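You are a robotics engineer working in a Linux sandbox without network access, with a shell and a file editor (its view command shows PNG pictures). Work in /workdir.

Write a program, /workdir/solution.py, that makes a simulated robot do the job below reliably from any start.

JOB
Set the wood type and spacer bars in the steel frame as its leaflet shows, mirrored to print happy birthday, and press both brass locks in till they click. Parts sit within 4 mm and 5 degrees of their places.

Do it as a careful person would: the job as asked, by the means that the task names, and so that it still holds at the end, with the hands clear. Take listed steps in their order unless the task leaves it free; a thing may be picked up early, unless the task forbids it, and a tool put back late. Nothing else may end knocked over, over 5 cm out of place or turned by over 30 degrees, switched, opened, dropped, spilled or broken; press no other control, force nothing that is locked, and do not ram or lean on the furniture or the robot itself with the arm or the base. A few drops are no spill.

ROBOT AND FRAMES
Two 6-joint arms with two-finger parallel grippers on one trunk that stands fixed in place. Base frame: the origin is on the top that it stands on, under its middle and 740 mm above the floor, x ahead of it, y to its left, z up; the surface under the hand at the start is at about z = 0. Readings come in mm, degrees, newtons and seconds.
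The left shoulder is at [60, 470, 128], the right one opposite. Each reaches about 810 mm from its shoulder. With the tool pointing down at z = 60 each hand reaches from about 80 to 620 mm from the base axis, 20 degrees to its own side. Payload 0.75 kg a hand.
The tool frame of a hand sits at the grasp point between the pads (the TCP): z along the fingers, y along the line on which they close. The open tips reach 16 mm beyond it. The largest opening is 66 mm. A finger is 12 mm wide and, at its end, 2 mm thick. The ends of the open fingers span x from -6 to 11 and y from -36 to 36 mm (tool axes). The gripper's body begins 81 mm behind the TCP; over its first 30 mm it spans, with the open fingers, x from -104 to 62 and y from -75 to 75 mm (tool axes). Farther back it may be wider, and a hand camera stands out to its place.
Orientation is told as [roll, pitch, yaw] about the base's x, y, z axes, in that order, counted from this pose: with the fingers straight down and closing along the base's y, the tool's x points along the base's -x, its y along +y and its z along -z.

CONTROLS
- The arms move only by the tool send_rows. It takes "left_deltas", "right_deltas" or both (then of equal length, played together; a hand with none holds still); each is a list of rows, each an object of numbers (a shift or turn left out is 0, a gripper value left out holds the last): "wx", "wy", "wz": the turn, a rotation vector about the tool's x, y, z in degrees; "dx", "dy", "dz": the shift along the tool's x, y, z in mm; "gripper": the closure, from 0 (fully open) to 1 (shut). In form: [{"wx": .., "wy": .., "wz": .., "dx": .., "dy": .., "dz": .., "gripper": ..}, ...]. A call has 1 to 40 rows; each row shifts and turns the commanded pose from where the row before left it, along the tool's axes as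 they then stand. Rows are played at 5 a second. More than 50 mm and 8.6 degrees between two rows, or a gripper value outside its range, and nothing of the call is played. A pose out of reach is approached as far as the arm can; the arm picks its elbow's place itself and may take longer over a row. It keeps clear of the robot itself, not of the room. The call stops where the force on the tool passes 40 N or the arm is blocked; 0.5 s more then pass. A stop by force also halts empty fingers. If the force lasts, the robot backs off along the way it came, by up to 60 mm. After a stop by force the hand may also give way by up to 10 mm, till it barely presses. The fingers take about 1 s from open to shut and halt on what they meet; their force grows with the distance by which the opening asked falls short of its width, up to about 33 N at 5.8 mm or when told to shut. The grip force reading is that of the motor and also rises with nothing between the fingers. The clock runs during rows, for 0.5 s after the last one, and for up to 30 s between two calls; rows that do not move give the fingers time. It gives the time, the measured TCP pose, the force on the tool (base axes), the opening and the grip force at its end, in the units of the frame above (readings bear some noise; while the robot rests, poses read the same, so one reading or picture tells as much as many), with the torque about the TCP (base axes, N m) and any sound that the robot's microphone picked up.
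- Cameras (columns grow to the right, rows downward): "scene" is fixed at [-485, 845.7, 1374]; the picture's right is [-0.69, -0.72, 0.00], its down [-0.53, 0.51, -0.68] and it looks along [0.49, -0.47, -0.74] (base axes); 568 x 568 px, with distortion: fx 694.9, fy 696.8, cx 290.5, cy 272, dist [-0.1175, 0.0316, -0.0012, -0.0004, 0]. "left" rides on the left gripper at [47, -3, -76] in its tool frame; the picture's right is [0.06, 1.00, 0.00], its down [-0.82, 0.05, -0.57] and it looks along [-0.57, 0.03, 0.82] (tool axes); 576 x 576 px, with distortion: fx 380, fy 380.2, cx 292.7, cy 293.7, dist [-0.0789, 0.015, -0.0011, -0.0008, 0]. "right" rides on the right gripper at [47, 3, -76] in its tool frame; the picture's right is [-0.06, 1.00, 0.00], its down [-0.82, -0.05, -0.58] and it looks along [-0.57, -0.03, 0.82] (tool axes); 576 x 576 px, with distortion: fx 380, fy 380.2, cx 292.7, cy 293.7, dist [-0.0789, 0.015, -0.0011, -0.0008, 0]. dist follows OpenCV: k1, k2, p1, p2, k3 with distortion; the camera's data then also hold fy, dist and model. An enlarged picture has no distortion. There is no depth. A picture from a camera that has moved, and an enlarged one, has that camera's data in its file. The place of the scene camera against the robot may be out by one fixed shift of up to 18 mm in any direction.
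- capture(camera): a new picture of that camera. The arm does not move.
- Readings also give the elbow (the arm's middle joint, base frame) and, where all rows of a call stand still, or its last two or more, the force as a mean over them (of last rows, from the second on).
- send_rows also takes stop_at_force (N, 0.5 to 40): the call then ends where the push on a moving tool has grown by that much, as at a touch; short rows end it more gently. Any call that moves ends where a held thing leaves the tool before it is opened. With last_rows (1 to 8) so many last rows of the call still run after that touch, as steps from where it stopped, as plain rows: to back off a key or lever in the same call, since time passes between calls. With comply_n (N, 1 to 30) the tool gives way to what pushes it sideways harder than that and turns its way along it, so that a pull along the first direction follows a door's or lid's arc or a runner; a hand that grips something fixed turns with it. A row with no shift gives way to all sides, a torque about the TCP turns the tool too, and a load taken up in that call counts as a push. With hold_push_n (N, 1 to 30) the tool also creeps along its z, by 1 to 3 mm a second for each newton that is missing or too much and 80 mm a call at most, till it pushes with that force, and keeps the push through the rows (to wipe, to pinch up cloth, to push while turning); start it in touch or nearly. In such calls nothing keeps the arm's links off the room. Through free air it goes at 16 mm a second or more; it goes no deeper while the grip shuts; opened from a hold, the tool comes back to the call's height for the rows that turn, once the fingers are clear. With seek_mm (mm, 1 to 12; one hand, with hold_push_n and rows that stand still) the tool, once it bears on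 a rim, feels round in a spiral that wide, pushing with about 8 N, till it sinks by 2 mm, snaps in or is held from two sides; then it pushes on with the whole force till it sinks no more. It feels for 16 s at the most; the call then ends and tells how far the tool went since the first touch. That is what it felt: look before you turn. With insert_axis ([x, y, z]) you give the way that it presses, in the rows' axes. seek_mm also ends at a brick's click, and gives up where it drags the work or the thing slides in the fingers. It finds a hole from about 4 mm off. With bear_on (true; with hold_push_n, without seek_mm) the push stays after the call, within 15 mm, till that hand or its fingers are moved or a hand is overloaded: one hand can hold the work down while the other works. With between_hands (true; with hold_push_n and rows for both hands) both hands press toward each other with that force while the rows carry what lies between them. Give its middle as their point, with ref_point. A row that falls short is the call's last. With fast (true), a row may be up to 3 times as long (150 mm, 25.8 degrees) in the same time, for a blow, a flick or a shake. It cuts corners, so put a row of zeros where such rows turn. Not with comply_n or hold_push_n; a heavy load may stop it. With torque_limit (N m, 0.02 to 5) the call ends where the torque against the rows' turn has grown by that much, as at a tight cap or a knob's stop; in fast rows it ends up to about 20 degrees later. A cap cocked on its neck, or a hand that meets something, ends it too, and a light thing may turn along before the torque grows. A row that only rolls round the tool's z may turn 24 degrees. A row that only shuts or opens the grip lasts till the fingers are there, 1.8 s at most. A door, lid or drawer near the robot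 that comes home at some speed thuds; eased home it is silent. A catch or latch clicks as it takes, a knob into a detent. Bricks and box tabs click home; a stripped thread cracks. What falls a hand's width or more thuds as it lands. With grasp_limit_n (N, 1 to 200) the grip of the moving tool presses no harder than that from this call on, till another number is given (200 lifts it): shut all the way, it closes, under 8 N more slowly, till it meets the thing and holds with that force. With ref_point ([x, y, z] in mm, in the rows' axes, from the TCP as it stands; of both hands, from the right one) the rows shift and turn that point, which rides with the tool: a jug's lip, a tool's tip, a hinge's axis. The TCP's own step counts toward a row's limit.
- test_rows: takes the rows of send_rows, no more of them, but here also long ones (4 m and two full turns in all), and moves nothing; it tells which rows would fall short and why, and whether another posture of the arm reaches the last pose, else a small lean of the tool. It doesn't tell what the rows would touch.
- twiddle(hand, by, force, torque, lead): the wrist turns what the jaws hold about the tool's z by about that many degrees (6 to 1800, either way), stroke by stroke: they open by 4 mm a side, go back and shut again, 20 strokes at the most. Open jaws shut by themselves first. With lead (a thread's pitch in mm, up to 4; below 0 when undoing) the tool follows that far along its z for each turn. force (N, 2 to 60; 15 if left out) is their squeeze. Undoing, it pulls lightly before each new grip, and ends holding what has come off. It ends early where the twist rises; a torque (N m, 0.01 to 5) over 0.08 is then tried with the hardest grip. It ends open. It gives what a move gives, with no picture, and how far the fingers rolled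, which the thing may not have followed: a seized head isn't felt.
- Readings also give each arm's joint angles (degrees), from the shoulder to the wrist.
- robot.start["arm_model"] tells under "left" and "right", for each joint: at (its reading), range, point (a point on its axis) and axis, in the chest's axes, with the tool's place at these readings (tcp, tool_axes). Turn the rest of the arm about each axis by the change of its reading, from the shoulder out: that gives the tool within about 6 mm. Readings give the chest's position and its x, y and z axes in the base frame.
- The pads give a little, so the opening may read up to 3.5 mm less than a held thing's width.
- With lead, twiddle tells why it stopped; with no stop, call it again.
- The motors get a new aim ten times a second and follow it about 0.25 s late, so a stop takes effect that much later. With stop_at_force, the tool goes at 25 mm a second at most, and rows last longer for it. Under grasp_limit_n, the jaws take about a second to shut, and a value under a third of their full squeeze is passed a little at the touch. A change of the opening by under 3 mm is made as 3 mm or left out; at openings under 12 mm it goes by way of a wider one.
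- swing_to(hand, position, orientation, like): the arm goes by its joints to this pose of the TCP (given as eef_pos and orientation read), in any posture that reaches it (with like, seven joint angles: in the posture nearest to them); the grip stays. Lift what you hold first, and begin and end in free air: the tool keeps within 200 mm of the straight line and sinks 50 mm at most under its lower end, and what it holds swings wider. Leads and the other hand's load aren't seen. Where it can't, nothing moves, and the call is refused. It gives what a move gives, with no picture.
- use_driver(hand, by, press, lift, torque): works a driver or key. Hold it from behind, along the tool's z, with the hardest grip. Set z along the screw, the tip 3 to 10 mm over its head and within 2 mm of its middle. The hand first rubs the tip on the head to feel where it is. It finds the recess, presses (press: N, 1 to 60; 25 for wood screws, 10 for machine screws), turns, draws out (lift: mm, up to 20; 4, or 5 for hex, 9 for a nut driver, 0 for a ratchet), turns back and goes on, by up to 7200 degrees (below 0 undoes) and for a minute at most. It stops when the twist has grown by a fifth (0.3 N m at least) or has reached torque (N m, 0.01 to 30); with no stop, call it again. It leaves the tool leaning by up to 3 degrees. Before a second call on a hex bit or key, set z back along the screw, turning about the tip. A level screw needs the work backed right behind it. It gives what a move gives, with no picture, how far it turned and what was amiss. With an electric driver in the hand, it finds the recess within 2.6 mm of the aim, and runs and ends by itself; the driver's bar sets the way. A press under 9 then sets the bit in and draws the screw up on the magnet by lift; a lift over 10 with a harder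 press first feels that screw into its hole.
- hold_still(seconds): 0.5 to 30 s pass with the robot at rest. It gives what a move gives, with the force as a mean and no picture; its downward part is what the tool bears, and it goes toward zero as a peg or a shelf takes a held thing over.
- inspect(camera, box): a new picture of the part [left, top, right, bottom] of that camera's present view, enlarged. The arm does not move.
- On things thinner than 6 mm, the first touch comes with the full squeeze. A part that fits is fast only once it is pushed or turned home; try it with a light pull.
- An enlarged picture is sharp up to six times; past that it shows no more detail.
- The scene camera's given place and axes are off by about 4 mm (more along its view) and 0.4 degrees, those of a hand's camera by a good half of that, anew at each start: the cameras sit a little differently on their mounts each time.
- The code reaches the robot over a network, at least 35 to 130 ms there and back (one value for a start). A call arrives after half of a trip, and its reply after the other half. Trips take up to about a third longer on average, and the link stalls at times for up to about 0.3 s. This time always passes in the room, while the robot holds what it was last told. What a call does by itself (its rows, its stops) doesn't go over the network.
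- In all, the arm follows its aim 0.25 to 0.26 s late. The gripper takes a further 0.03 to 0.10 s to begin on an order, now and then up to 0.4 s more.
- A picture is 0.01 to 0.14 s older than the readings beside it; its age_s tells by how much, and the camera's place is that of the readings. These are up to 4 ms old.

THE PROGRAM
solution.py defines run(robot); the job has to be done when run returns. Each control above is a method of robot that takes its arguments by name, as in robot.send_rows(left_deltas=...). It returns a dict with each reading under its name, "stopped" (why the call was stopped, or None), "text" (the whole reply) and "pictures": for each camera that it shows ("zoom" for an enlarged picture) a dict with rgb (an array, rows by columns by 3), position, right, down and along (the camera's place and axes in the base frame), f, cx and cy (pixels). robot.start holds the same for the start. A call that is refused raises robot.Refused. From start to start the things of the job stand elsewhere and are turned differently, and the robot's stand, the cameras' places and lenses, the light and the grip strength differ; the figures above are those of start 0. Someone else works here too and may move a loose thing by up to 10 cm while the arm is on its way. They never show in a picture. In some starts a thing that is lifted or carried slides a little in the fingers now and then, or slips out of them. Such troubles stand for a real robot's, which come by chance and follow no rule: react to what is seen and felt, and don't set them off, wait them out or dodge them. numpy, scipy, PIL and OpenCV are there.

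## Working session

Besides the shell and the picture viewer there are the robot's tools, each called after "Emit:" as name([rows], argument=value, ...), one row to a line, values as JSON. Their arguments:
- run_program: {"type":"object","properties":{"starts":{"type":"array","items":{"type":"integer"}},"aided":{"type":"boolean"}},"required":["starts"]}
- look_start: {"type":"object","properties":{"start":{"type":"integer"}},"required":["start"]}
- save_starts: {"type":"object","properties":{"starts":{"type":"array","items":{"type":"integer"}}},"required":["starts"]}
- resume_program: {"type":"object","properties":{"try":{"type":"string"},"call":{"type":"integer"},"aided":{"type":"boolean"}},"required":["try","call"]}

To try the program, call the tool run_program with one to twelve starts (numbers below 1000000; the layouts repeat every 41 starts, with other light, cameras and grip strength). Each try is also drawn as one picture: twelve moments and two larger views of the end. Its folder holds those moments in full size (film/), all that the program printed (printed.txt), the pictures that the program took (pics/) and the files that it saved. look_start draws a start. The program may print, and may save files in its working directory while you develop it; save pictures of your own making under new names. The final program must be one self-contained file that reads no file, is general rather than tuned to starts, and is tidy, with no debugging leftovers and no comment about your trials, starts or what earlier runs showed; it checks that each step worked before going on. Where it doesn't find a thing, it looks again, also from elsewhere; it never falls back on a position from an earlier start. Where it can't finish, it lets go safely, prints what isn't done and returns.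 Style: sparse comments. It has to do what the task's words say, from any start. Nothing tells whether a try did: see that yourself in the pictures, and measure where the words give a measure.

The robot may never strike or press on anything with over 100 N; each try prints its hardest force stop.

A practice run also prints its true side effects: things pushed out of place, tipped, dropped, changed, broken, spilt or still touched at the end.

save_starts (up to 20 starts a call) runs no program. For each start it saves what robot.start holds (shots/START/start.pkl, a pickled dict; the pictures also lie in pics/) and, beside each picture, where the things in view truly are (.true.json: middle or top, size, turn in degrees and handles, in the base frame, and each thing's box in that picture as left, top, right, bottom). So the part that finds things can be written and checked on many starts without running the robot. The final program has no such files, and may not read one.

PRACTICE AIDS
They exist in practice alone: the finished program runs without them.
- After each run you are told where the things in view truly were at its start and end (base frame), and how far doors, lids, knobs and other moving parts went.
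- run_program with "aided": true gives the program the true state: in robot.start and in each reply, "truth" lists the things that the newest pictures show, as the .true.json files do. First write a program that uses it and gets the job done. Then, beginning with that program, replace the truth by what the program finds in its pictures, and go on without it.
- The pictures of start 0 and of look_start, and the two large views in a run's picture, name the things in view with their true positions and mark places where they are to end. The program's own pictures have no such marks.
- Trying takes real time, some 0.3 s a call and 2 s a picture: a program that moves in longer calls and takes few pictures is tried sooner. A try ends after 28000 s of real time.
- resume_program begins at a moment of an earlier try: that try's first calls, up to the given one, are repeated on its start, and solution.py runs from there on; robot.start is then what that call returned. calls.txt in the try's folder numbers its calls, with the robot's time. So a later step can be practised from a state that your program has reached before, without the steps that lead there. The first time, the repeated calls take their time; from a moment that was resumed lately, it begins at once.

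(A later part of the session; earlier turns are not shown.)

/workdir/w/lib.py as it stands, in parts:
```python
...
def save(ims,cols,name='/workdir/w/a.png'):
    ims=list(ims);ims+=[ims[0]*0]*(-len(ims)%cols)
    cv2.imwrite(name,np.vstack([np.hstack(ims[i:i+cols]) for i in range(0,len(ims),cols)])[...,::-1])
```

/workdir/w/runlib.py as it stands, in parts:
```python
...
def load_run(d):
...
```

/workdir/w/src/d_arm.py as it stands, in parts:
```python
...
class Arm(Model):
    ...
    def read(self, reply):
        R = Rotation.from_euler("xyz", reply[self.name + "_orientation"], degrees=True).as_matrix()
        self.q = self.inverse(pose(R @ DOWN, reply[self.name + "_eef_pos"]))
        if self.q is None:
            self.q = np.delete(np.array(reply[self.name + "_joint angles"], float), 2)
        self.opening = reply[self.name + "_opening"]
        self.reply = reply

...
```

```bash
cd /workdir/w; cat src/g_job.py dev.py cfg.py runlib.py lib.py ed.py build.py
```

```text
SETBACK = 10.0


def slots():
    """The leaflet's parts in order, with their poses in the frame; each row starts from the -y wall."""
    out, x = [], FAR
    for names in (["bar"], ROWS[0][::-1], ["bar"], ROWS[1][::-1], ["bar"]):
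        y = -81.0 - (len(names) > 1)
        for part in (PARTS[name] for name in names):
            out.append(Thing(part, shift(x - part.half[0], y + part.half[1], FLOOR + part.half[2])))
            y += 2 * part.half[1]
        x -= 2 * part.half[0]
    lock = PARTS["lock"]
    return out + [Thing(lock, shift((NEAR + TEETH) / 2, s * np.mean(NOTCH), FLOOR + lock.half[2])) for s in (-1, 1)]


SLOTS = slots()


class Job(Fetcher):
    def __init__(self, robot):
        super().__init__(robot)
        self.clicked, self.astray = [], False

    def sight(self, arm):
        """A picture over the frame. Returns it with the frame's pose as this hand sees it, and updates the grip."""
        view = arm.view()
        others = self.set_parts() + ([self.check_grip(arm, view)] if arm.held else [])
        A = adjoint(inv(self.frame) @ view.T)
        fit = track(view, FRAME, self.frame, A @ arm.camera_doubt(arm.q) @ A.T + doubt(2, 2, 0.1, 0.01, 0.01, 0.7), others)
        if fit.quality < 0.45:
            self.astray = True
            raise Mishap("the frame is not where it was")
        self.frame = level(fit.T, SLAB)
        return view, fit.T

    def measure(self, view, F, thing):
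        """Fits a part that was set in the frame, and tells whether it stands flat on the floor."""
        others = [Thing(t.part, F @ t.T).box for t in self.placed if t is not thing] + moved(F, FRAME.solids)
        flat = level(thing.T, FLOOR + thing.part.half[2])
        seated = track(view, thing.part, F @ flat, doubt(2, 2, 0.2, 0.3, 0.3, 3), others)
        free = view.fit(thing.part, seated.T, doubt(3, 3, 4, 5, 5, 3), (5, 3, 2, 1.5, 1), others)
        thing.T, thing.quality = inv(F) @ seated.T, seated.quality
        self.trace(thing.T @ inv(SLOTS[self.placed.index(thing)].T), f"{thing.part.name} {seated.quality:.2f} n{len(seated.match)} free {free.quality:.2f} {untwist(inv(seated.T) @ free.T)}")

    def put(self, arm, P, ways, free_height=26):
        """Takes the held part along poses given as (x, y, z, roll) from P: the first in free air, the rest by touch."""
        part = arm.held.part

        def hand(F, x, y, z, roll):
            return F @ P @ pose(Rx(roll), (x, y, z)) @ arm.held.G

        x, y, z, roll = ways[0]
        self.travel(arm, hand(self.frame, x, y, max(z, free_height) + 14, roll))
        view, F = self.sight(arm)
        arm.settle([hand(F, x, y, max(z, free_height), roll)])
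        for way in ways:
            arm.glide([hand(F, *way)], 6 if way is ways[0] else 3, touching=True)
            T = inv(F) @ arm.T @ inv(arm.held.G)
            self.trace(inv(P) @ T, way)
            if T[2, 3] > P[2, 3] + max(way[2], 0) + (5.5 if way is ways[-1] else 9):
                raise Mishap(f"the {part.name} does not go down")
        thing = Thing(part, pose(EYE, (T[0, 3], T[1, 3], P[2, 3])))
        self.placed.append(thing)
        self.let_go(arm, 7)
        self.measure(*self.sight(arm), thing)
        return thing

    def trace(self, T, note):
        pass

    def pushing(self, arm, thing):
        """How an arm's shut fingers have to lean to push a set part with their tips, if it can."""
        for cost, (lean, roll) in enumerate(((18, 20), (18, 32), (12, 38), (6, 38), (0, 38))):
            R = Rx(-roll * arm.side) @ Ry(-lean) @ DOWN
            T = pose(R, (thing.p[0] - thing.part.half[0], thing.p[1], FLOOR + (6 if thing.part.kind == "bar" else 13))) @ shift(1.5, 0, -16)
            if all(arm.reaches(self.frame @ shift(x, 0, z) @ T, 4) is not None for x, z in ((-6, 0), (-6, 30), (20, 0))):
                return cost, T
        return 99, None

    def overlook(self, arm, x, y):
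        """A picture of the frame from above one of its places."""
        poses = [self.frame @ pose(Rx(-20 * arm.side) @ DOWN, (x + d, y + arm.side * d, 100)) for d in range(0, 100, 10)]
        self.travel(arm, next((T for T in poses if arm.reaches(T, 4) is not None), poses[-1]), 66)
        return self.sight(arm)

    def push(self, things):
        """Pushes set parts forward to their places with the tips of the shut fingers."""
        todo = list(things)
        while todo:
            costs = {arm: [max(self.pushing(arm, t)[0], 2) for t in todo] for arm in self.arms}
            arm = min(self.arms, key=lambda a: (costs[a][0], sum(costs[a]), a is not self.active))
            if costs[arm][0] == 99:
                raise Failure("the set parts are out of reach")
            batch = [(todo.pop(0), cost) for cost in itertools.takewhile(lambda c: c <= costs[arm][0], costs[arm])]
            tips = [self.pushing(arm, thing)[1] for thing, _ in batch]
            _, F = self.overlook(arm, batch[0][0].p[0] - 10, batch[0][0].p[1])
            arm.settle([0, F @ shift(-6, 0, 22) @ tips[0]], 3)
            path = []
            for (thing, _), tip in zip(batch, tips):
                start, way = F @ shift(-6) @ tip, self.slot_of(thing).p[0] - thing.p[0]
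                path.append(start)
                for beyond in (3.5, 6.5):
                    arm.glide(path + [F @ shift(way + beyond) @ tip], 4, touching=True)
                    path, short = [], way - (inv(F) @ arm.T - tip)[0, 3]
                    self.trace(shift(-short), f"push {beyond} {arm.reply[arm.name + '_wrist_force']}")
                    if short < 1.2:
                        break
                thing.T = shift(way) @ thing.T
                path = [start]
            arm.glide([start, above(start, 25), 66], 8)
        view, F = self.overlook(arm, thing.p[0] - 10, 10 * arm.side)
        for thing in things:
            self.measure(view, F, thing)

    def slot_of(self, thing):
        return SLOTS[self.placed.index(thing)]

    def close_up(self):
        """Pushes the parts set last, and those ahead of them, against the far wall."""
        n = len(self.placed)
        front = [t for t, slot in zip(self.placed, SLOTS) if slot.p[0] == SLOTS[n - 1].p[0]]
        for _ in range(3):
            behind = [t for t in front if t.p[0] < self.slot_of(t).p[0] - 1.5]
            if not behind:
                break
            for t, slot in zip(self.placed[:-len(front)], SLOTS):
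                t.T = shift(slot.p[0] - t.p[0]) @ t.T
            self.push(behind[::-1])

    def set_block(self, arm, slot):
        first, last = slot.p[1] - slot.part.half[1] < -80, slot.p[1] + slot.part.half[1] > 78
        gap = 0 if first else float(np.clip(self.placed[-1].p[1] - SLOTS[len(self.placed) - 1].p[1], 0, 8))
        if last:
            ways = [(0, 5 + gap, 14, 0), (0, -3, 14, 0), (0, -1.5, -2.5, 0)]
        else:
            ways = [(0, 6 + gap, 2.5, 0), (0, -3, 2, 0), (0, -2, -2.5, 0)]
        self.put(arm, shift(-SETBACK) @ slot.T, ways)

    def set_bar(self, arm, slot):
        s = arm.side
        if slot.p[0] < -30:
            self.put(arm, slot.T, [(-4, 3 * s, 30, 8 * s), (-4, 4 * s, 24, 8 * s), (1.5, 4 * s, 24, 8 * s), (1, 4 * s, 14, 8 * s), (1, -2.5 * s, 14, 8 * s)], 38)
        else:
            x = min([FAR] + [t.p[0] - t.part.half[0] for t in self.placed]) - SETBACK - slot.part.half[0]
            self.put(arm, shift(x, 0, slot.p[2]), [(0, 4 * s, 10, 5 * s), (0, -4 * s, 9.5, 5 * s), (0, -2 * s, -2, 0)], 32)

    def set_lock(self, arm, slot):
        s = arm.side
        ways = [(-3, 4, 10.5, 9), (4, 4, 9, 9), (3, 4, 3.5, 9), (3, -5, 2.5, 9), (2, -4, 0, 3), (0.5, -1.5, -2.5, 0)]
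        self.put(arm, slot.T, [(x, s * y, z, s * roll) for x, y, z, roll in ways], 28)

    def press(self, lock):
        """Presses on a lock with the shut fingers, harder and harder till it clicks."""
        top = (*lock.p[:2], FLOOR + 2 * lock.part.half[2])
        arms = sorted(self.arms, key=lambda a: -a.side * apply(self.frame, lock.p)[1])
        for arm, lean in itertools.product(arms, (0, 8, 16)):
            tip = pose(Ry(lean) @ Rz(90 * arm.side) @ Ry(8) @ DOWN, top) @ shift(-3.5, 0, -16)
            if all(arm.reaches(self.frame @ above(tip, z), 5) is not None for z in (-35, 70)):
                break
        self.travel(arm, self.frame @ above(tip, 70), 66)
        _, F = self.sight(arm)
        arm.settle([0, F @ above(tip, 16)])
        before = arm.clicks
        for depth in (12, 20, 27, 33):
            arm.glide([F @ above(tip, -depth)], 4, touching=True)
            self.trace(pose(EYE, (inv(F) @ arm.T - tip)[:3, 3]), f"press {depth} {arm.reply[arm.name + '_wrist_force']}")
            if arm.clicks > before:
                self.clicked.append(lock)
                break
        arm.glide([F @ above(tip, 5), F @ above(tip, 30), 66, F @ above(tip, 70)], 8)
        self.measure(*self.sight(arm), lock)
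        if lock not in self.clicked:
            raise Mishap("a lock does not click")

    def advance(self):
        if len(self.placed) == len(SLOTS):
            self.press(next(t for t in self.placed[-2:] if t not in self.clicked))
            return
        slot = SLOTS[len(self.placed)]
        if self.placed and not self.active.held and (self.placed[-1].part.kind == "bar" or slot.part.kind == "bar" and slot.p[0] < -30):
            self.close_up()
        arm = self.fetch(slot.part.name, self.frame @ slot.T)
        dict(block=self.set_block, bar=self.set_bar, lock=self.set_lock)[slot.part.kind](arm, slot)

    def find_frame(self):
        arm = self.active
        for far, toward in ((300, EYE[2]), (330, np.array([-0.3, 0.3 * arm.side, 1]))):
            view = self.look(arm, self.frame[:3, 3], far, toward)
            fit = view and search_frame(view, self.frame[:2, 3])
            if fit and fit.quality > 0.45:
                self.frame, self.astray = level(fit.T, SLAB), False
                return

    def recover(self):
        arm = self.active
        clear = above(arm.T, 85 - arm.T[2, 3])
        if arm.T[2, 3] < 80 and arm.reaches(clear) is not None:
            arm.glide([clear], 8)
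        if self.astray:
            self.find_frame()
        if arm.lost:
            lost, arm.lost = arm.lost, None
            self.search_near(lost.p)

    def work(self):
        troubled, mishaps = False, 0
        while len(self.clicked) < 2:
            try:
                if troubled:
                    self.recover()
                troubled = False
                self.advance()
            except Mishap as mishap:
                troubled, mishaps = True, mishaps + 1
                print("Trying again:", mishap)
                if mishaps > 12:
                    raise Failure(mishap)
import pickle,copyreg,time,os,sys,traceback
np.set_printoptions(precision=1,suppress=True,linewidth=200)
def _part(n): return PARTS[n]
class Spy:
    def __init__(s,r): s.r=r;s.n=0;s.Refused=r.Refused;s.start=r.start;s.t=r.start.get('t',0)
    def __getattr__(s,k):
        f=getattr(s.r,k)
        def g(**kw):
            s.n+=1;out=f(**kw);s.t=out.get('t',s.t)
            if out.get('stopped'): print('  STOP',s.n,out['stopped'])
            for key in out:
                if 'sound' in key or 'hear' in key: print('  SOUND',s.n,key,out[key])
            return out
        return g
def freeze(job):
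    def th(t): return None if t is None else {**t.__dict__,'part':t.part.name}
    d={k:v for k,v in job.__dict__.items() if k not in('robot','arms','things','placed','active','clicked','advance')}
    return dict(d=d,things=[th(t) for t in job.things],placed=[th(t) for t in job.placed],active=job.active and job.active.name,
      arms=[{**{k:v for k,v in a.__dict__.items() if k not in('robot','reply')},'held':a.held and dict(part=a.held.part.name,G=a.held.G,width=a.held.width,rest=a.held.rest),'lost':th(getattr(a,'lost',None))} for a in job.arms])
def thaw(job,S):
    def th(d):
        if d is None: return None
        t=Thing(PARTS[d['part']],d['T']);t.__dict__.update({k:v for k,v in d.items() if k!='part'});return t
    job.__dict__.update(S['d']);job.things=[th(d) for d in S['things']];job.placed=[th(d) for d in S['placed']]
    for a,d in zip(job.arms,S['arms']): 
        a.__dict__.update(d);a.lost=th(d.get('lost'));h=d['held']
        if h: a.held=Grasp(a,Thing(PARTS[h['part']],np.eye(4)),np.eye(4),h.get('G',h.get('T')),66);a.held.rest=h.get('rest');a.held.thing.score=150
    job.active=next((a for a in job.arms if a.name==S['active']),None)
VIEWS={};MOVES=[]
def desc(t): return f'{t.part.name}{"" if t.upright else "_"}@{t.p.round().astype(int).tolist()} {t.score:.0f}/{t.lead:.0f}'
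def instrument(job,spy):
    def wrap(cls,name,post):
        f=getattr(cls,name)
        def g(self,*a,**k):
            out=f(self,*a,**k);post(self,out,*a,**k);return out
        setattr(cls,name,g)
    def pv(arm,v): VIEWS[spy.n]=dict(T=v.T,tool=v.tool,op=arm.opening,arm=arm.name,state=freeze(job));v.n=spy.n
    wrap(Arm,'view',pv)
    f0=Arm.follow
    def fo(arm,qs,*a,**k):
        g0,a0=arm.goal,arm.q;out=f0(arm,qs,*a,**k);MOVES.append((spy.n,arm.name,g0,a0,np.array(qs),arm.q,k.get('touching',False),arm.held is not None));return out
    Arm.follow=fo
    wrap(Job,'inspect',lambda j,o,t,g:print(f'  [{spy.n}] inspect',desc(t),'->',o and desc(o)))
    wrap(Job,'pick',lambda j,o,g:print(f'  [{spy.n}] pick',g.arm.name,o,'open %.1f/%.1f'%(g.arm.opening,g.width),'tilt %.0f'%np.degrees(np.arcsin(g.T[2,0])),'q',g.arm.q.round(),'' if g.rest is None else f'rest {g.rest[:3,3]}'))
    wrap(Job,'sight',lambda j,o,a:print(f'  [{spy.n}] sight F',untwist(o[1]),a.held and f'G {untwist(inv(pose(leaning(a.side,25)))@pose(a.held.G[:3,:3]))[3:]} pad {apply(a.held.G,(3.8,0,11))} q{a.held.quality:.2f}'))
    Job.trace=lambda j,T,note:print('     ',untwist(T),note if not isinstance(note,float) else round(note,2))
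class Until(Exception): pass
def run(robot):
    if QUIET: OUT=sys.stdout;LOG=sys.stdout=open('log.txt','w')
    spy=Spy(robot);job=Job(spy);instrument(job,spy)
    try:
        if RESUME:
            S=pickle.load(open(RESUME,'rb'));thaw(job,S);spy.n=S['n']
            if 'adrift' not in S['arms'][0]:
                for a in job.arms: a.aim=a.aim_for(a.q);a.adrift=True
        else:
            job.explore();print('frame',untwist(job.frame));print('slab',np.array(job.slab),[desc(t) for t in job.things],'cpu %.0f'%time.process_time())
        adv=job.advance;seen=set()
        def advance():
            i=len(job.placed)+len(job.clicked)
            if i not in seen: pickle.dump({**freeze(job),'n':spy.n},open(f'state{i}.pkl','wb'))
            seen.add(i)
            print('== step',i,'call',spy.n,'t',spy.t,'cpu %.0f'%time.process_time())
            if i>=UNTIL: raise Until()
            adv()
        job.advance=advance
        try: job.work();print('DONE t',spy.t)
        except Until: pass
        if EXTRA: EXTRA(job,spy)
    except Exception: traceback.print_exc(file=sys.stdout,limit=-4)
    finally:
        pickle.dump(dict(views=VIEWS,moves=MOVES),open('dev.pkl','wb'));sys.stdout.flush()
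        if QUIET: LOG.close();sys.stdout=OUT;L=open('log.txt').read().splitlines();print('\n'.join(([l for l in L if l.startswith('Trying') or 'STOP' in l or 'SOUND' in l and 'snap' not in l][:8]+[l for l in L if l.startswith('==')][-1:]+L[-1:])))
RESUME=None;UNTIL=99;EXTRA=None;QUIET=True
exec(open('/workdir/w/lib.py').read())
import pickle,json,glob,os
from PIL import Image
class R0:
    Refused=Exception
    def __init__(s,start): s.start=start
def load_run(d):
    D=pickle.load(open(d+'/dev.pkl','rb'))
    files=sorted([f for f in glob.glob(d+'/pics/*.png') if not os.path.basename(f).startswith('000_')],key=lambda f:int(os.path.basename(f).split('_')[0]))
    files=files[len(files)-len(D['views']):]
    out={}
    for (n,v),f in zip(sorted(D['views'].items()),files):
        j=json.load(open(f[:-3]+'json'));j['rgb']=np.array(Image.open(f).convert('RGB'))
        V=View(j,v['T']);V.tool=v['tool'];V.open=V.free.copy();V.state=v['state'];V.file=f;V.op=v['op'];V.arm=v['arm']
        for P in finger_points(v['op'],1.0): V.cover(V.free,apply(V.tool,P))
        out[n]=V
    return out,D['moves']
_d=open('/workdir/w/dev.py').read()
exec(_d[_d.index('def freeze'):_d.index('VIEWS=')]);exec(_d[_d.index('def desc'):_d.index('def instrument')])
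def offline(S):
    if isinstance(S,str): S=pickle.load(open(S,'rb'))
    job=Job(R0({f'{n}_{k}':v for n,s in(('left',1),('right',-1)) for k,v in dict(orientation=[0,0,0],eef_pos=[300,200*s,200],opening=66).items()}));thaw(job,S);return job
import glob,pickle,sys,time,json
for f in sorted(glob.glob('/workdir/w/src/*.py')): exec(compile(open(f).read(),f,'exec'))
np.set_printoptions(precision=2,suppress=True,linewidth=200)
def jts(r,h): return np.delete(np.array(r[h+'_joint angles']),2)
def draw(view,shape,T,im,fit=None,col=(0,255,0)):
    seen=fit.seen if fit else ~hidden(shape.P,apply(inv(T),view.eye),shape.solids)
    k=im.shape[0]/576
    for i,(u,v) in enumerate(view.project(apply(T,shape.P[seen]))):
        m=fit.match[i] if fit else 1
        if abs(u)<2000 and abs(v)<2000: cv2.circle(im,(round((u+.5)*k-.5),round((v+.5)*k-.5)),1,(255*(1-m),255*m,0) if fit else col,-1)
def save(ims,cols,name='/workdir/w/a.png'):
    ims=list(ims);ims+=[ims[0]*0]*(-len(ims)%cols)
    cv2.imwrite(name,np.vstack([np.hstack(ims[i:i+cols]) for i in range(0,len(ims),cols)])[...,::-1])
def sub(f,a,b,n=1):
    f='/workdir/w/'+f;s=open(f).read(); assert s.count(a)==n,(f,a,s.count(a)); open(f,'w').write(s.replace(a,b))
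def between(f,a,b,new):
    f='/workdir/w/'+f;s=open(f).read(); i=s.index(a); j=s.index(b,i) if b else len(s); open(f,'w').write(s[:i]+new+s[j:])
import glob,sys
s=''.join(open(f).read() for f in sorted(glob.glob('/workdir/w/src/*.py')))
for f in sys.argv[1:]: s+='\n'+open(f).read()
open('/workdir/solution.py','w').write(s)
```

```bash
cd /workdir; ls runs | tail -30; ls runs/023_start2 runs/023_start2/film; sed -n 1,60p runs/023_start2/log.txt | cut -c1-220; tail -75 runs/023_start2/log.txt | cut -c1-200; cat w/t_meas.py
```

```text
017_start0
018_start0
019_start0
020_start0
021_start0
022_start1
022_start11
022_start13
022_start16
022_start2
022_start22
022_start25
022_start3
022_start30
022_start37
022_start38
022_start5
023_start1
023_start11
023_start13
023_start16
023_start2
023_start22
023_start25
023_start3
023_start30
023_start37
023_start38
023_start5
024_start0
runs/023_start2:
calls.txt
dev.pkl
film
film.png
log.txt
pics
printed.txt
solution.py
state0.pkl
state1.pkl
state10.pkl
state11.pkl
state12.pkl
state13.pkl
state14.pkl
state15.pkl
state16.pkl
state17.pkl
state18.pkl
state19.pkl
state2.pkl
state20.pkl
state21.pkl
state3.pkl
state4.pkl
state5.pkl
state6.pkl
state7.pkl
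state8.pkl
state9.pkl

runs/023_start2/film:
00_0s.png
01_44s.png
02_85s.png
03_164s.png
04_232s.png
05_329s.png
06_459s.png
07_638s.png
08_875s.png
09_1023s.png
10_1203s.png
11_1372s.png
frame [327.6  48.3   9.    0.    0.   -0.3]
slab [ 193.6  533.6 -351.7  448.3] ['flower@[479, 148, 19] 261/104', 'B@[236, -328, 19] 226/91', 'flower@[504, 235, 18] 212/85', 'H@[338, -263, 17] 201/80', 'Y@[346, 202, 19] 199/80', 'T@[197, 369, 18] 198/79', 'Y@[232, 
== step 0 call 53 t 91.3 cpu 72
  [55] inspect bar@[399, 288, 15] 560/224 -> bar@[401, 288, 16] 466/186
  [59] pick left True open 15.8/17.0 tilt 25 q [ 40.  23.  88. -16.  87. -43.] 
  [61] sight F [327.1  48.4   7.5   0.1  -0.2  -0.2] G [-0.   1.8 -0.2] pad [ 0.2 29.6  6.1] q0.78
      [-1.5  3.4  9.9  5.   0.  -0. ] (0, 4, 10, 5)
      [-1.7 -1.3  9.2  5.2  0.1 -0. ] (0, -4, 9.5, 5)
      [ 2.8 -1.1  0.2 -0.1 -0.4  0.5] (0, -2, -2, 0)
  [69] sight F [326.7  48.4   8.5   0.   -0.1  -0.2] None
      [-6.4 -1.4 -0.   0.  -0.   0.9] bar 0.87 n75 free 0.89 [ 0.   0.  -0.3  0.3 -0.1 -0. ]
== step 1 call 69 t 160.2 cpu 76
  [71] sight F [327.3  48.4   8.7   0.1   0.1  -0.2] None
      [-1.4  0.   0.   0.   0.   0. ] push 3.5 [-1.3, 1.5, 0.5]
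      [-1.4  0.   0.   0.   0.   0. ] push 6.5 [-2.2, 0.4, -0.7]
  [78] sight F [327.4  48.3   9.    0.    0.1  -0.2] None
      [-0.3 -0.7 -0.5  0.1 -0.4 -0. ] bar 0.82 n124 free 0.89 [ 0.4  0.7 -1.2 -1.2 -0.8 -0.4]
  [80] inspect flower@[479, 148, 19] 261/104 -> flower@[479, 148, 20] 239/95
  [83] pick left True open 32.8/34.0 tilt 25 q [ 31.  21.  91.  19.  48. 145.] 
  [85] sight F [327.6  48.5   8.9  -0.1  -0.1  -0.3] G [ 0.  -0.9 -0. ] pad [0.1 1.5 3.3] q0.72
      [ 1.1  5.2  3.1  0.   0.  -0.1] (0, 6, 2.5, 0)
      [ 0.5 -0.6  0.4  0.6  0.2 -0.2] (0, -3, 2, 0)
      [ 1.9 -0.9 -0.1 -0.1  0.3 -0.2] (0, -2, -2.5, 0)
  [92] sight F [327.6  48.1   9.   -0.1   0.1  -0.4] None
      [-8.1 -0.1  0.   0.   0.   0.2] flower 0.77 n114 free 0.77 [-0.1  0.   0.3  0.1  0.6 -0. ]
== step 2 call 92 t 210.3 cpu 79
  [95] inspect H@[338, -263, 17] 201/80 -> H@[338, -260, 21] 217/87
  [99] pick right True open 32.8/34.0 tilt 25 q [ 48.  13. 103. -15.  80. -43.] 
  [101] sight F [327.1  48.    9.1  -0.1  -0.2  -0.5] G [ 0.4 -2.6  0.5] pad [0.7 1.3 3.7] q0.72
      [-1.1  4.5  2.8 -0.2  0.1 -0.1] (0, 6.0, 2.5, 0)
      [-1.7  1.5  3.6  0.7 -0.1  0.2] (0, -3, 2, 0)
      [-2.2  1.5  1.2  0.5 -0.2  0.2] (0, -2, -2.5, 0)
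  [108] sight F [327.   48.    8.9  -0.1  -0.1  -0.4] None
      [-11.8   0.5   0.1   0.    0.    0. ] H 0.67 n119 free 0.78 [ 0.4  0.6  2.4  2.3 -1.2  0.1]
== step 3 call 108 t 250.0 cpu 83
  [110] inspect A@[302, -340, 18] 153/61 -> A@[304, -339, 19] 216/87
  [114] pick right True open 32.8/34.0 tilt 25 q [ 45.  -3. 124. -20.  70. -53.] 
  [116] sight F [327.2  47.9   9.   -0.2  -0.2  -0.5] G [ 0.1 -0.1  0.4] pad [ 0.7 -0.1  2.4] q0.72
      [ 0.4  6.6  2.1  0.1  0.1 -0. ] (0, 6.539113961106402, 2.5, 0)
      [-1.8  1.   3.9  0.3 -0.1  0.3] (0, -3, 2, 0)
      [-1.8  2.3  2.6  0.7 -0.3 -0.1] (0, -2, -2.5, 0)
  [122] sight F [327.1  48.1   9.1  -0.2  -0.1  -0.3] None
      [-13.5   1.8   0.   -0.   -0.    4.2] A 0.76 n109 free 0.77 [ 0.4 -0.   0.9 -0.1 -2.  -0.1]
== step 4 call 122 t 285.6 cpu 87
  [128] inspect P@[237, 431, 18] 164/49 -> P@[238, 430, 19] 229/92
  [134] pick left True open 32.8/34.0 tilt 10 q [ -2. -33. 147.  14.  64. 110.] 
  [137] sight F [327.4  48.2   9.2  -0.1  -0.1  -0.4] G [  0.  -15.9  -0.1] pad [0.1 1.9 4.6] q0.60
      [-2.2  9.7  2.5 -0.2  0.  -0. ] (0, 10.225555813851827, 2.5, 0)
      [ 0.4 -0.6  1.4  0.4  0.2 -0.1] (0, -3, 2, 0)
      [ 1.3 -0.6 -0.2  0.1 -0.1  0.2] (0, -2, -2.5, 0)
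  [144] sight F [327.6  47.8   9.2  -0.1  -0.1  -0.4] None
      [-8.6  0.1 -0.   0.   0.   0.2] P 0.75 n92 free 0.77 [ 0.1  0.3 -0.3  1.9 -0.4  0.1]
== step 5 call 144 t 333.4 cpu 100
  [147] inspect P@[338, -181, 18] 148/59 -> P@[338, -180, 21] 208/83
  [150] pick right True open 32.8/34.0 tilt 25 q [ 36.   1. 119.  28.  42. 125.] 
  [152] sight F [327.5  48.    9.   -0.1  -0.2  -0.4] G [-0.3 -2.6  0.3] pad [ 0.8 -0.3  5. ] q0.81
      [ 0.2  6.5  1.6  0.  -0.1 -0.2] (0, 6.249654242815289, 2.5, 0)
      [-3.3  0.7  2.   0.6 -0.3  0.2] (0, -3, 2, 0)
      [-4.2  2.   0.7  0.6 -0.2  0.3] (0, -2, -2.5, 0)
  [160] sight F [327.8  47.9   9.1  -0.2  -0.   -0.3] None
      [-2.7  0.   0.   0.   0.   0. ] push 6.5 [-2.4, -1.2, -0.2]
      [-3.1  0.   0.   0.   0.   0. ] push 3.5 [-0.9, 2.0, 0.1]
      [-2.8  0.   0.   0.   0.   0. ] push 6.5 [-3.3, -1.6, -0.5]
      [-3.2  0.   0.   0.   0.   0. ] push 3.5 [-2.7, -1.1, -0.4]
      [-2.8  0.   0.   0.   0.   0. ] push 6.5 [-3.4, -1.1, -0.7]
  [448] sight F [328.7  46.9   8.4  -0.    0.3  -0.3] None
      [-1.8  1.8  0.   0.  -0.2 -0.6] Y 0.59 n121 free 0.66 [-0.3 -0.3  1.6  2.2 -1.1  0.3]
      [-2.   0.4  0.1 -0.1 -0.2 -1. ] A 0.59 n139 free 0.71 [-0.2 -1.2  1.6  0.8 -1.3  1.1]
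      [-0.8 -0.   0.1 -0.  -0.2  0.4] D 0.66 n124 free 0.70 [-0.4 -0.7  1.7 -0.4 -1.2 -0.5]
      [-1.  -0.2  0.1 -0.  -0.3 -0.2] H 0.66 n126 free 0.72 [-0.2 -0.7  1.3 -1.8 -1.1 -0.1]
      [-1.  -0.1  0.   0.1 -0.1 -0.8] T 0.53 n122 free 0.70 [ 0.  -0.9  1.3 -1.3 -1.5  0.3]
      [-0.9  0.   0.   0.  -0.1 -0.5] R 0.64 n101 free 0.70 [ 0.3 -0.3  0.2 -1.4 -1.5 -0. ]
      [-1.8  0.7 -0.  -0.1 -0.1  1. ] I 0.56 n67 free 0.73 [ 0.3 -0.5 -1.3 -1.2 -1.3 -1. ]
      [-1.   0.3  0.1  0.  -0.2 -0.1] B 0.58 n93 free 0.67 [ 0.4 -0.3 -0.4 -0.7 -1.3 -0.1]
  [450] inspect bar@[317, -220, 15] 488/195 -> bar@[316, -243, 18] 311/125
  [454] pick right True open 15.8/17.0 tilt 25 q [ 53.  18.  95. -11.  85. -32.] 
  [456] sight F [327.8  47.9   9.2   0.   -0.   -0.3] G [ 0.3 -0.4  0.6] pad [  0.8 -32.2   5.7] q0.70
      [-3.6 -2.5 29.  -8.  -0.   0.1] (-4, -3, 30, -8)
      [-3.3 -5.2 23.9 -8.1 -0.1 -0.1] (-4, -4, 24, -8)
      [-0.7 -4.  23.6 -8.   0.2  0.4] (1.5, -4, 24, -8)
      [-0.5 -2.2 15.3 -7.9  0.1  0.2] (1, -4, 14, -8)
      [-0.4  1.5 15.9 -8.2  0.1  0.4] (1, 2.5, 14, -8)
  [464] sight F [328.   47.8   9.5  -0.   -0.   -0.6] None
      [-1.5  0.2 -0.  -0.  -0.   0.1] bar 0.67 n69 free 0.84 [ 0.  -2.5 -5.   1.  -0.6  0.1]
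== step 18 call 464 t 1108.2 cpu 179
  [466] inspect lock_@[459, -102, 13] 225/0 -> lock_@[461, -101, 13] 241/28
  [470] pick right True open 21.0/22.0 tilt 0 q [ 42.  40.  56.   4.  82. -96.] rest [ 278.6 -166.7   15.5]
  [477] inspect lock_@[279, -167, 16] 241/0 -> lock_@[278, -165, 14] 326/62
  [481] pick right True open 44.1/45.0 tilt 34 q [ 36.  16. 103.  35.  77.  57.] rest [ 278.6 -166.7   20. ]
  [488] inspect lock@[279, -167, 20] 326/0 -> lock@[279, -168, 20] 156/61
  [491] pick right True open 12.4/13.0 tilt 25 q [43. 19. 94. 21. 84. 42.] 
  [493] sight F [327.7  48.1   9.   -0.   -0.   -0.4] G [ 0.7  2.5 -0. ] pad [0.6 0.6 5.7] q0.72
      [-3.4 -3.5 11.3 -8.8 -0.1  0.1] (-3, -4, 10.5, -9)
      [ 2.3 -4.4  8.4 -9.1  0.1 -0. ] (4, -4, 9, -9)
      [ 2.1 -3.2  6.2 -8.6 -0.2  0.1] (3, -4, 3.5, -9)
      [ 2.4  1.3  3.4 -9.5  0.2  0.1] (3, 5, 2.5, -9)
      [ 2.4  1.2  3.6 -3.1  0.1  0.1] (2, 4, 0, -3)
      [ 2.4  1.1  3.9  0.7 -0.4 -0.3] (0.5, 1.5, -2.5, 0)
  [502] sight F [328.1  47.9   9.6  -0.   -0.1  -0.4] None
      [ 0.5  0.4  0.2 -0.  -0.1  0.2] lock 0.79 n97 free 0.86 [-0.  -0.   2.   1.1 -0.3  0.2]
== step 19 call 502 t 1202.9 cpu 185
  [504] inspect lock_@[504, -194, 15] 202/20 -> lock_@[504, -193, 13] 188/33
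  [509] pick right True open 21.0/22.0 tilt 15 q [  35.   27.   81.   -7.   60. -128.] rest [ 278.6 -166.7   15.5]
  STOP 510 stopped in row 7 (right hand): the held thing left the tool; the commanded pose is now the measured one
Trying again: the lock slipped out of the hand
== step 19 call 513 t 1232.5 cpu 190
  [515] inspect lock_@[432, -159, 15] 171/0 -> lock_@[433, -160, 13] 252/40
  [519] pick right True open 21.0/22.0 tilt 0 q [ 39.  27.  79.   4.  72. -88.] rest [ 278.6 -166.7   15.5]
  [526] inspect lock_@[279, -167, 16] 252/0 -> lock_@[279, -164, 14] 330/62
  [532] pick right True open 44.1/45.0 tilt 39 q [ 34.  19. 101.  39.  80.  53.] rest [ 278.6 -166.7   20. ]
  [539] inspect lock@[279, -167, 20] 330/0 -> lock@[279, -168, 20] 168/61
  [543] pick right True open 12.4/13.0 tilt 25 q [41. 15. 99. 25. 79. 52.] 
  [545] sight F [328.1  47.9   9.3  -0.1   0.   -0.6] G [0.7 0.1 0.8] pad [ 0.8 -0.4  6.8] q0.75
      [-2.  -3.6 10.7 -8.9 -0.2 -0.1] (-3, -4, 10.5, -9)
      [ 2.3 -4.4 10.7 -9.   0.   0.2] (4, -4, 9, -9)
      [ 1.8 -3.9  5.2 -9.  -0.1  0.1] (3, -4, 3.5, -9)
      [ 2.2  1.   4.3 -9.3  0.1  0.2] (3, 5, 2.5, -9)
      [ 2.5  0.7  2.2 -3.3 -0.  -0. ] (2, 4, 0, -3)
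      [ 2.4  0.6  2.2  0.1 -0.1 -0.2] (0.5, 1.5, -2.5, 0)
  [556] sight F [328.7  48.2   9.7  -0.2   0.   -0.5] None
      [ 0.6  0.2 -0.2  0.   0.2 -0. ] lock 0.72 n97 free 0.76 [ 0.   0.   1.8  0.6  0.3 -0. ]
== step 20 call 556 t 1334.5 cpu 195
  [559] sight F [328.7  47.6   9.4   0.   -0.1  -0.4] None
      [ 1.8 -3.9  1.4  0.   0.   0. ] press 12 [-2.0, 1.4, 10.6]
  SOUND 564 heard snap
      [ 2.2 -4.7  0.5  0.   0.   0. ] press 20 [-2.6, 5.1, 14.3]
  [566] sight F [328.7  47.3   9.6   0.1  -0.1  -0.3] None
      [ 0.6  1.7  0.1 -0.1 -0.2  0.1] lock 0.82 n107 free 0.92 [-0.3 -0.5 -1.9  2.6  1.1 -0. ]
== step 21 call 566 t 1358.6 cpu 196
  [568] sight F [328.6  47.6   9.1   0.   -0.   -0.4] None
  SOUND 570 heard snap
      [ 0.5 -2.8  0.3  0.   0.   0. ] press 12 [-2.5, 4.8, 14.3]
  [572] sight F [328.4  47.7   9.1  -0.   -0.1  -0.5] None
      [ 0.5  1.3 -0.  -0.   0.   0.1] lock 0.82 n85 free 0.87 [-0.4 -0.3 -2.9 -2.1  1.8  0.2]
DONE t 1372.0
exec(open('runlib.py').read())
from multiprocessing import Pool
def one(s):
    V,_=load_run(f'../runs/023_start{s}');out=[];last=0
    for n,v in V.items():
        k=len(v.state['placed'])
        if k<=last: continue
        last=k;job=offline(v.state);arm=job.active;arm.view=lambda:v
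        try: _,F=job.sight(arm)
        except Mishap: continue
        t=job.placed[-1];part=t.part
        others=[Thing(o.part,F@o.T).box for o in job.placed[:-1]]+moved(F,FRAME.solids)
        t0=time.time()
        fd=Finder(v,(F@t.T)[:2,3],110 if part.kind=='bar' else 60,None)
        yaws=range(-3,4) if part.kind=='bar' else range(-24,25,3)
        T=np.array([F@t.T@pose(Rz(a)) for a in yaws]);sc,T=fd.scan(part,T,9,1)
        g=fd.settle(part,T[sc.argmax()],others,1.0)
        d=untwist(inv(F@SLOTS[k-1].T)@g.T)
        out.append((s,n,k-1,part.name,g.score,g.quality,fd.likeness(part,g.T),g.whole,d,time.time()-t0))
    return out
if __name__=='__main__':
    R=sum(Pool(2).map(one,[1,2,3,5,11,13,16,22,25,30,37,38]),[])
    pickle.dump(R,open('meas.pkl','wb'))
    for kind in ('block','bar','lock'):
        L=[r for r in R if PARTS[r[3]].kind==kind];L.sort(key=lambda r:r[4])
        print(kind,len(L),'score',np.percentile([r[4] for r in L],[10,50,90]),'q',np.percentile([r[5] for r in L],[10,50,90]),'like',np.percentile([r[6] for r in L],[10,50,90]),'sd',np.std([r[8] for r in L],0),'med',np.median([r[8] for r in L],0))
        for r in L[:16 if kind=='block' else 10]: print(r[:4],'%.0f q%.2f l%.0f w%.2f'%r[4:8],r[8].round(1))
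```

View /workdir/start0/pics/000_scene.png

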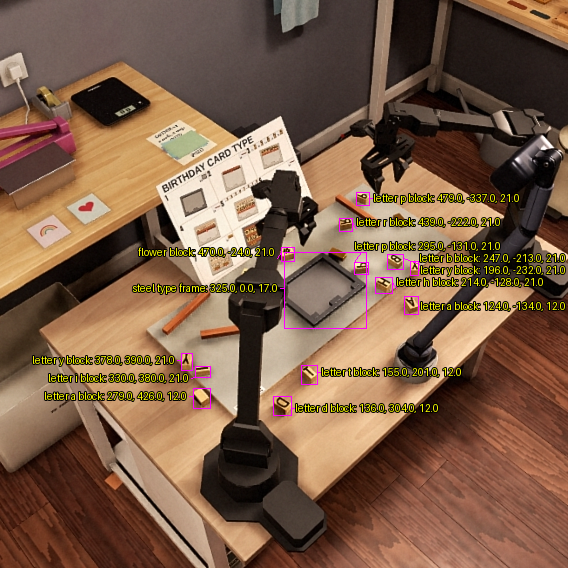

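```bash
cd /workdir/w; ls ../runs/023_start2/pics | tail -45 | tr '\n' ' '; cat > t_x.py <<'E'
exec(open('runlib.py').read())
V,_=load_run('../runs/023_start2')
ks=[k for k in V if k in (448,456,464,502,566,572)]
save([V[k].rgb for k in ks],3)
E
python3 t_x.py
```

```text
501_right.png 508_right.json 508_right.png 516_right.json 516_right.png 518_right.json 518_right.png 524_right.json 524_right.png 530_right.json 530_right.png 536_right.json 536_right.png 541_right.json 541_right.png 546_right.json 546_right.png 556_right.json 556_right.png 558_right.json 558_right.png 567_right.json 567_right.png 569_right.json 569_right.png 575_right.json 575_right.png 580_right.json 580_right.png 589_right.json 589_right.png 594_right.json 594_right.png 600_right.json 600_right.png 611_right.json 611_right.png 615_left.json 615_left.png 622_left.json 622_left.png 624_left.json 624_left.png 628_left.json 628_left.png 
```

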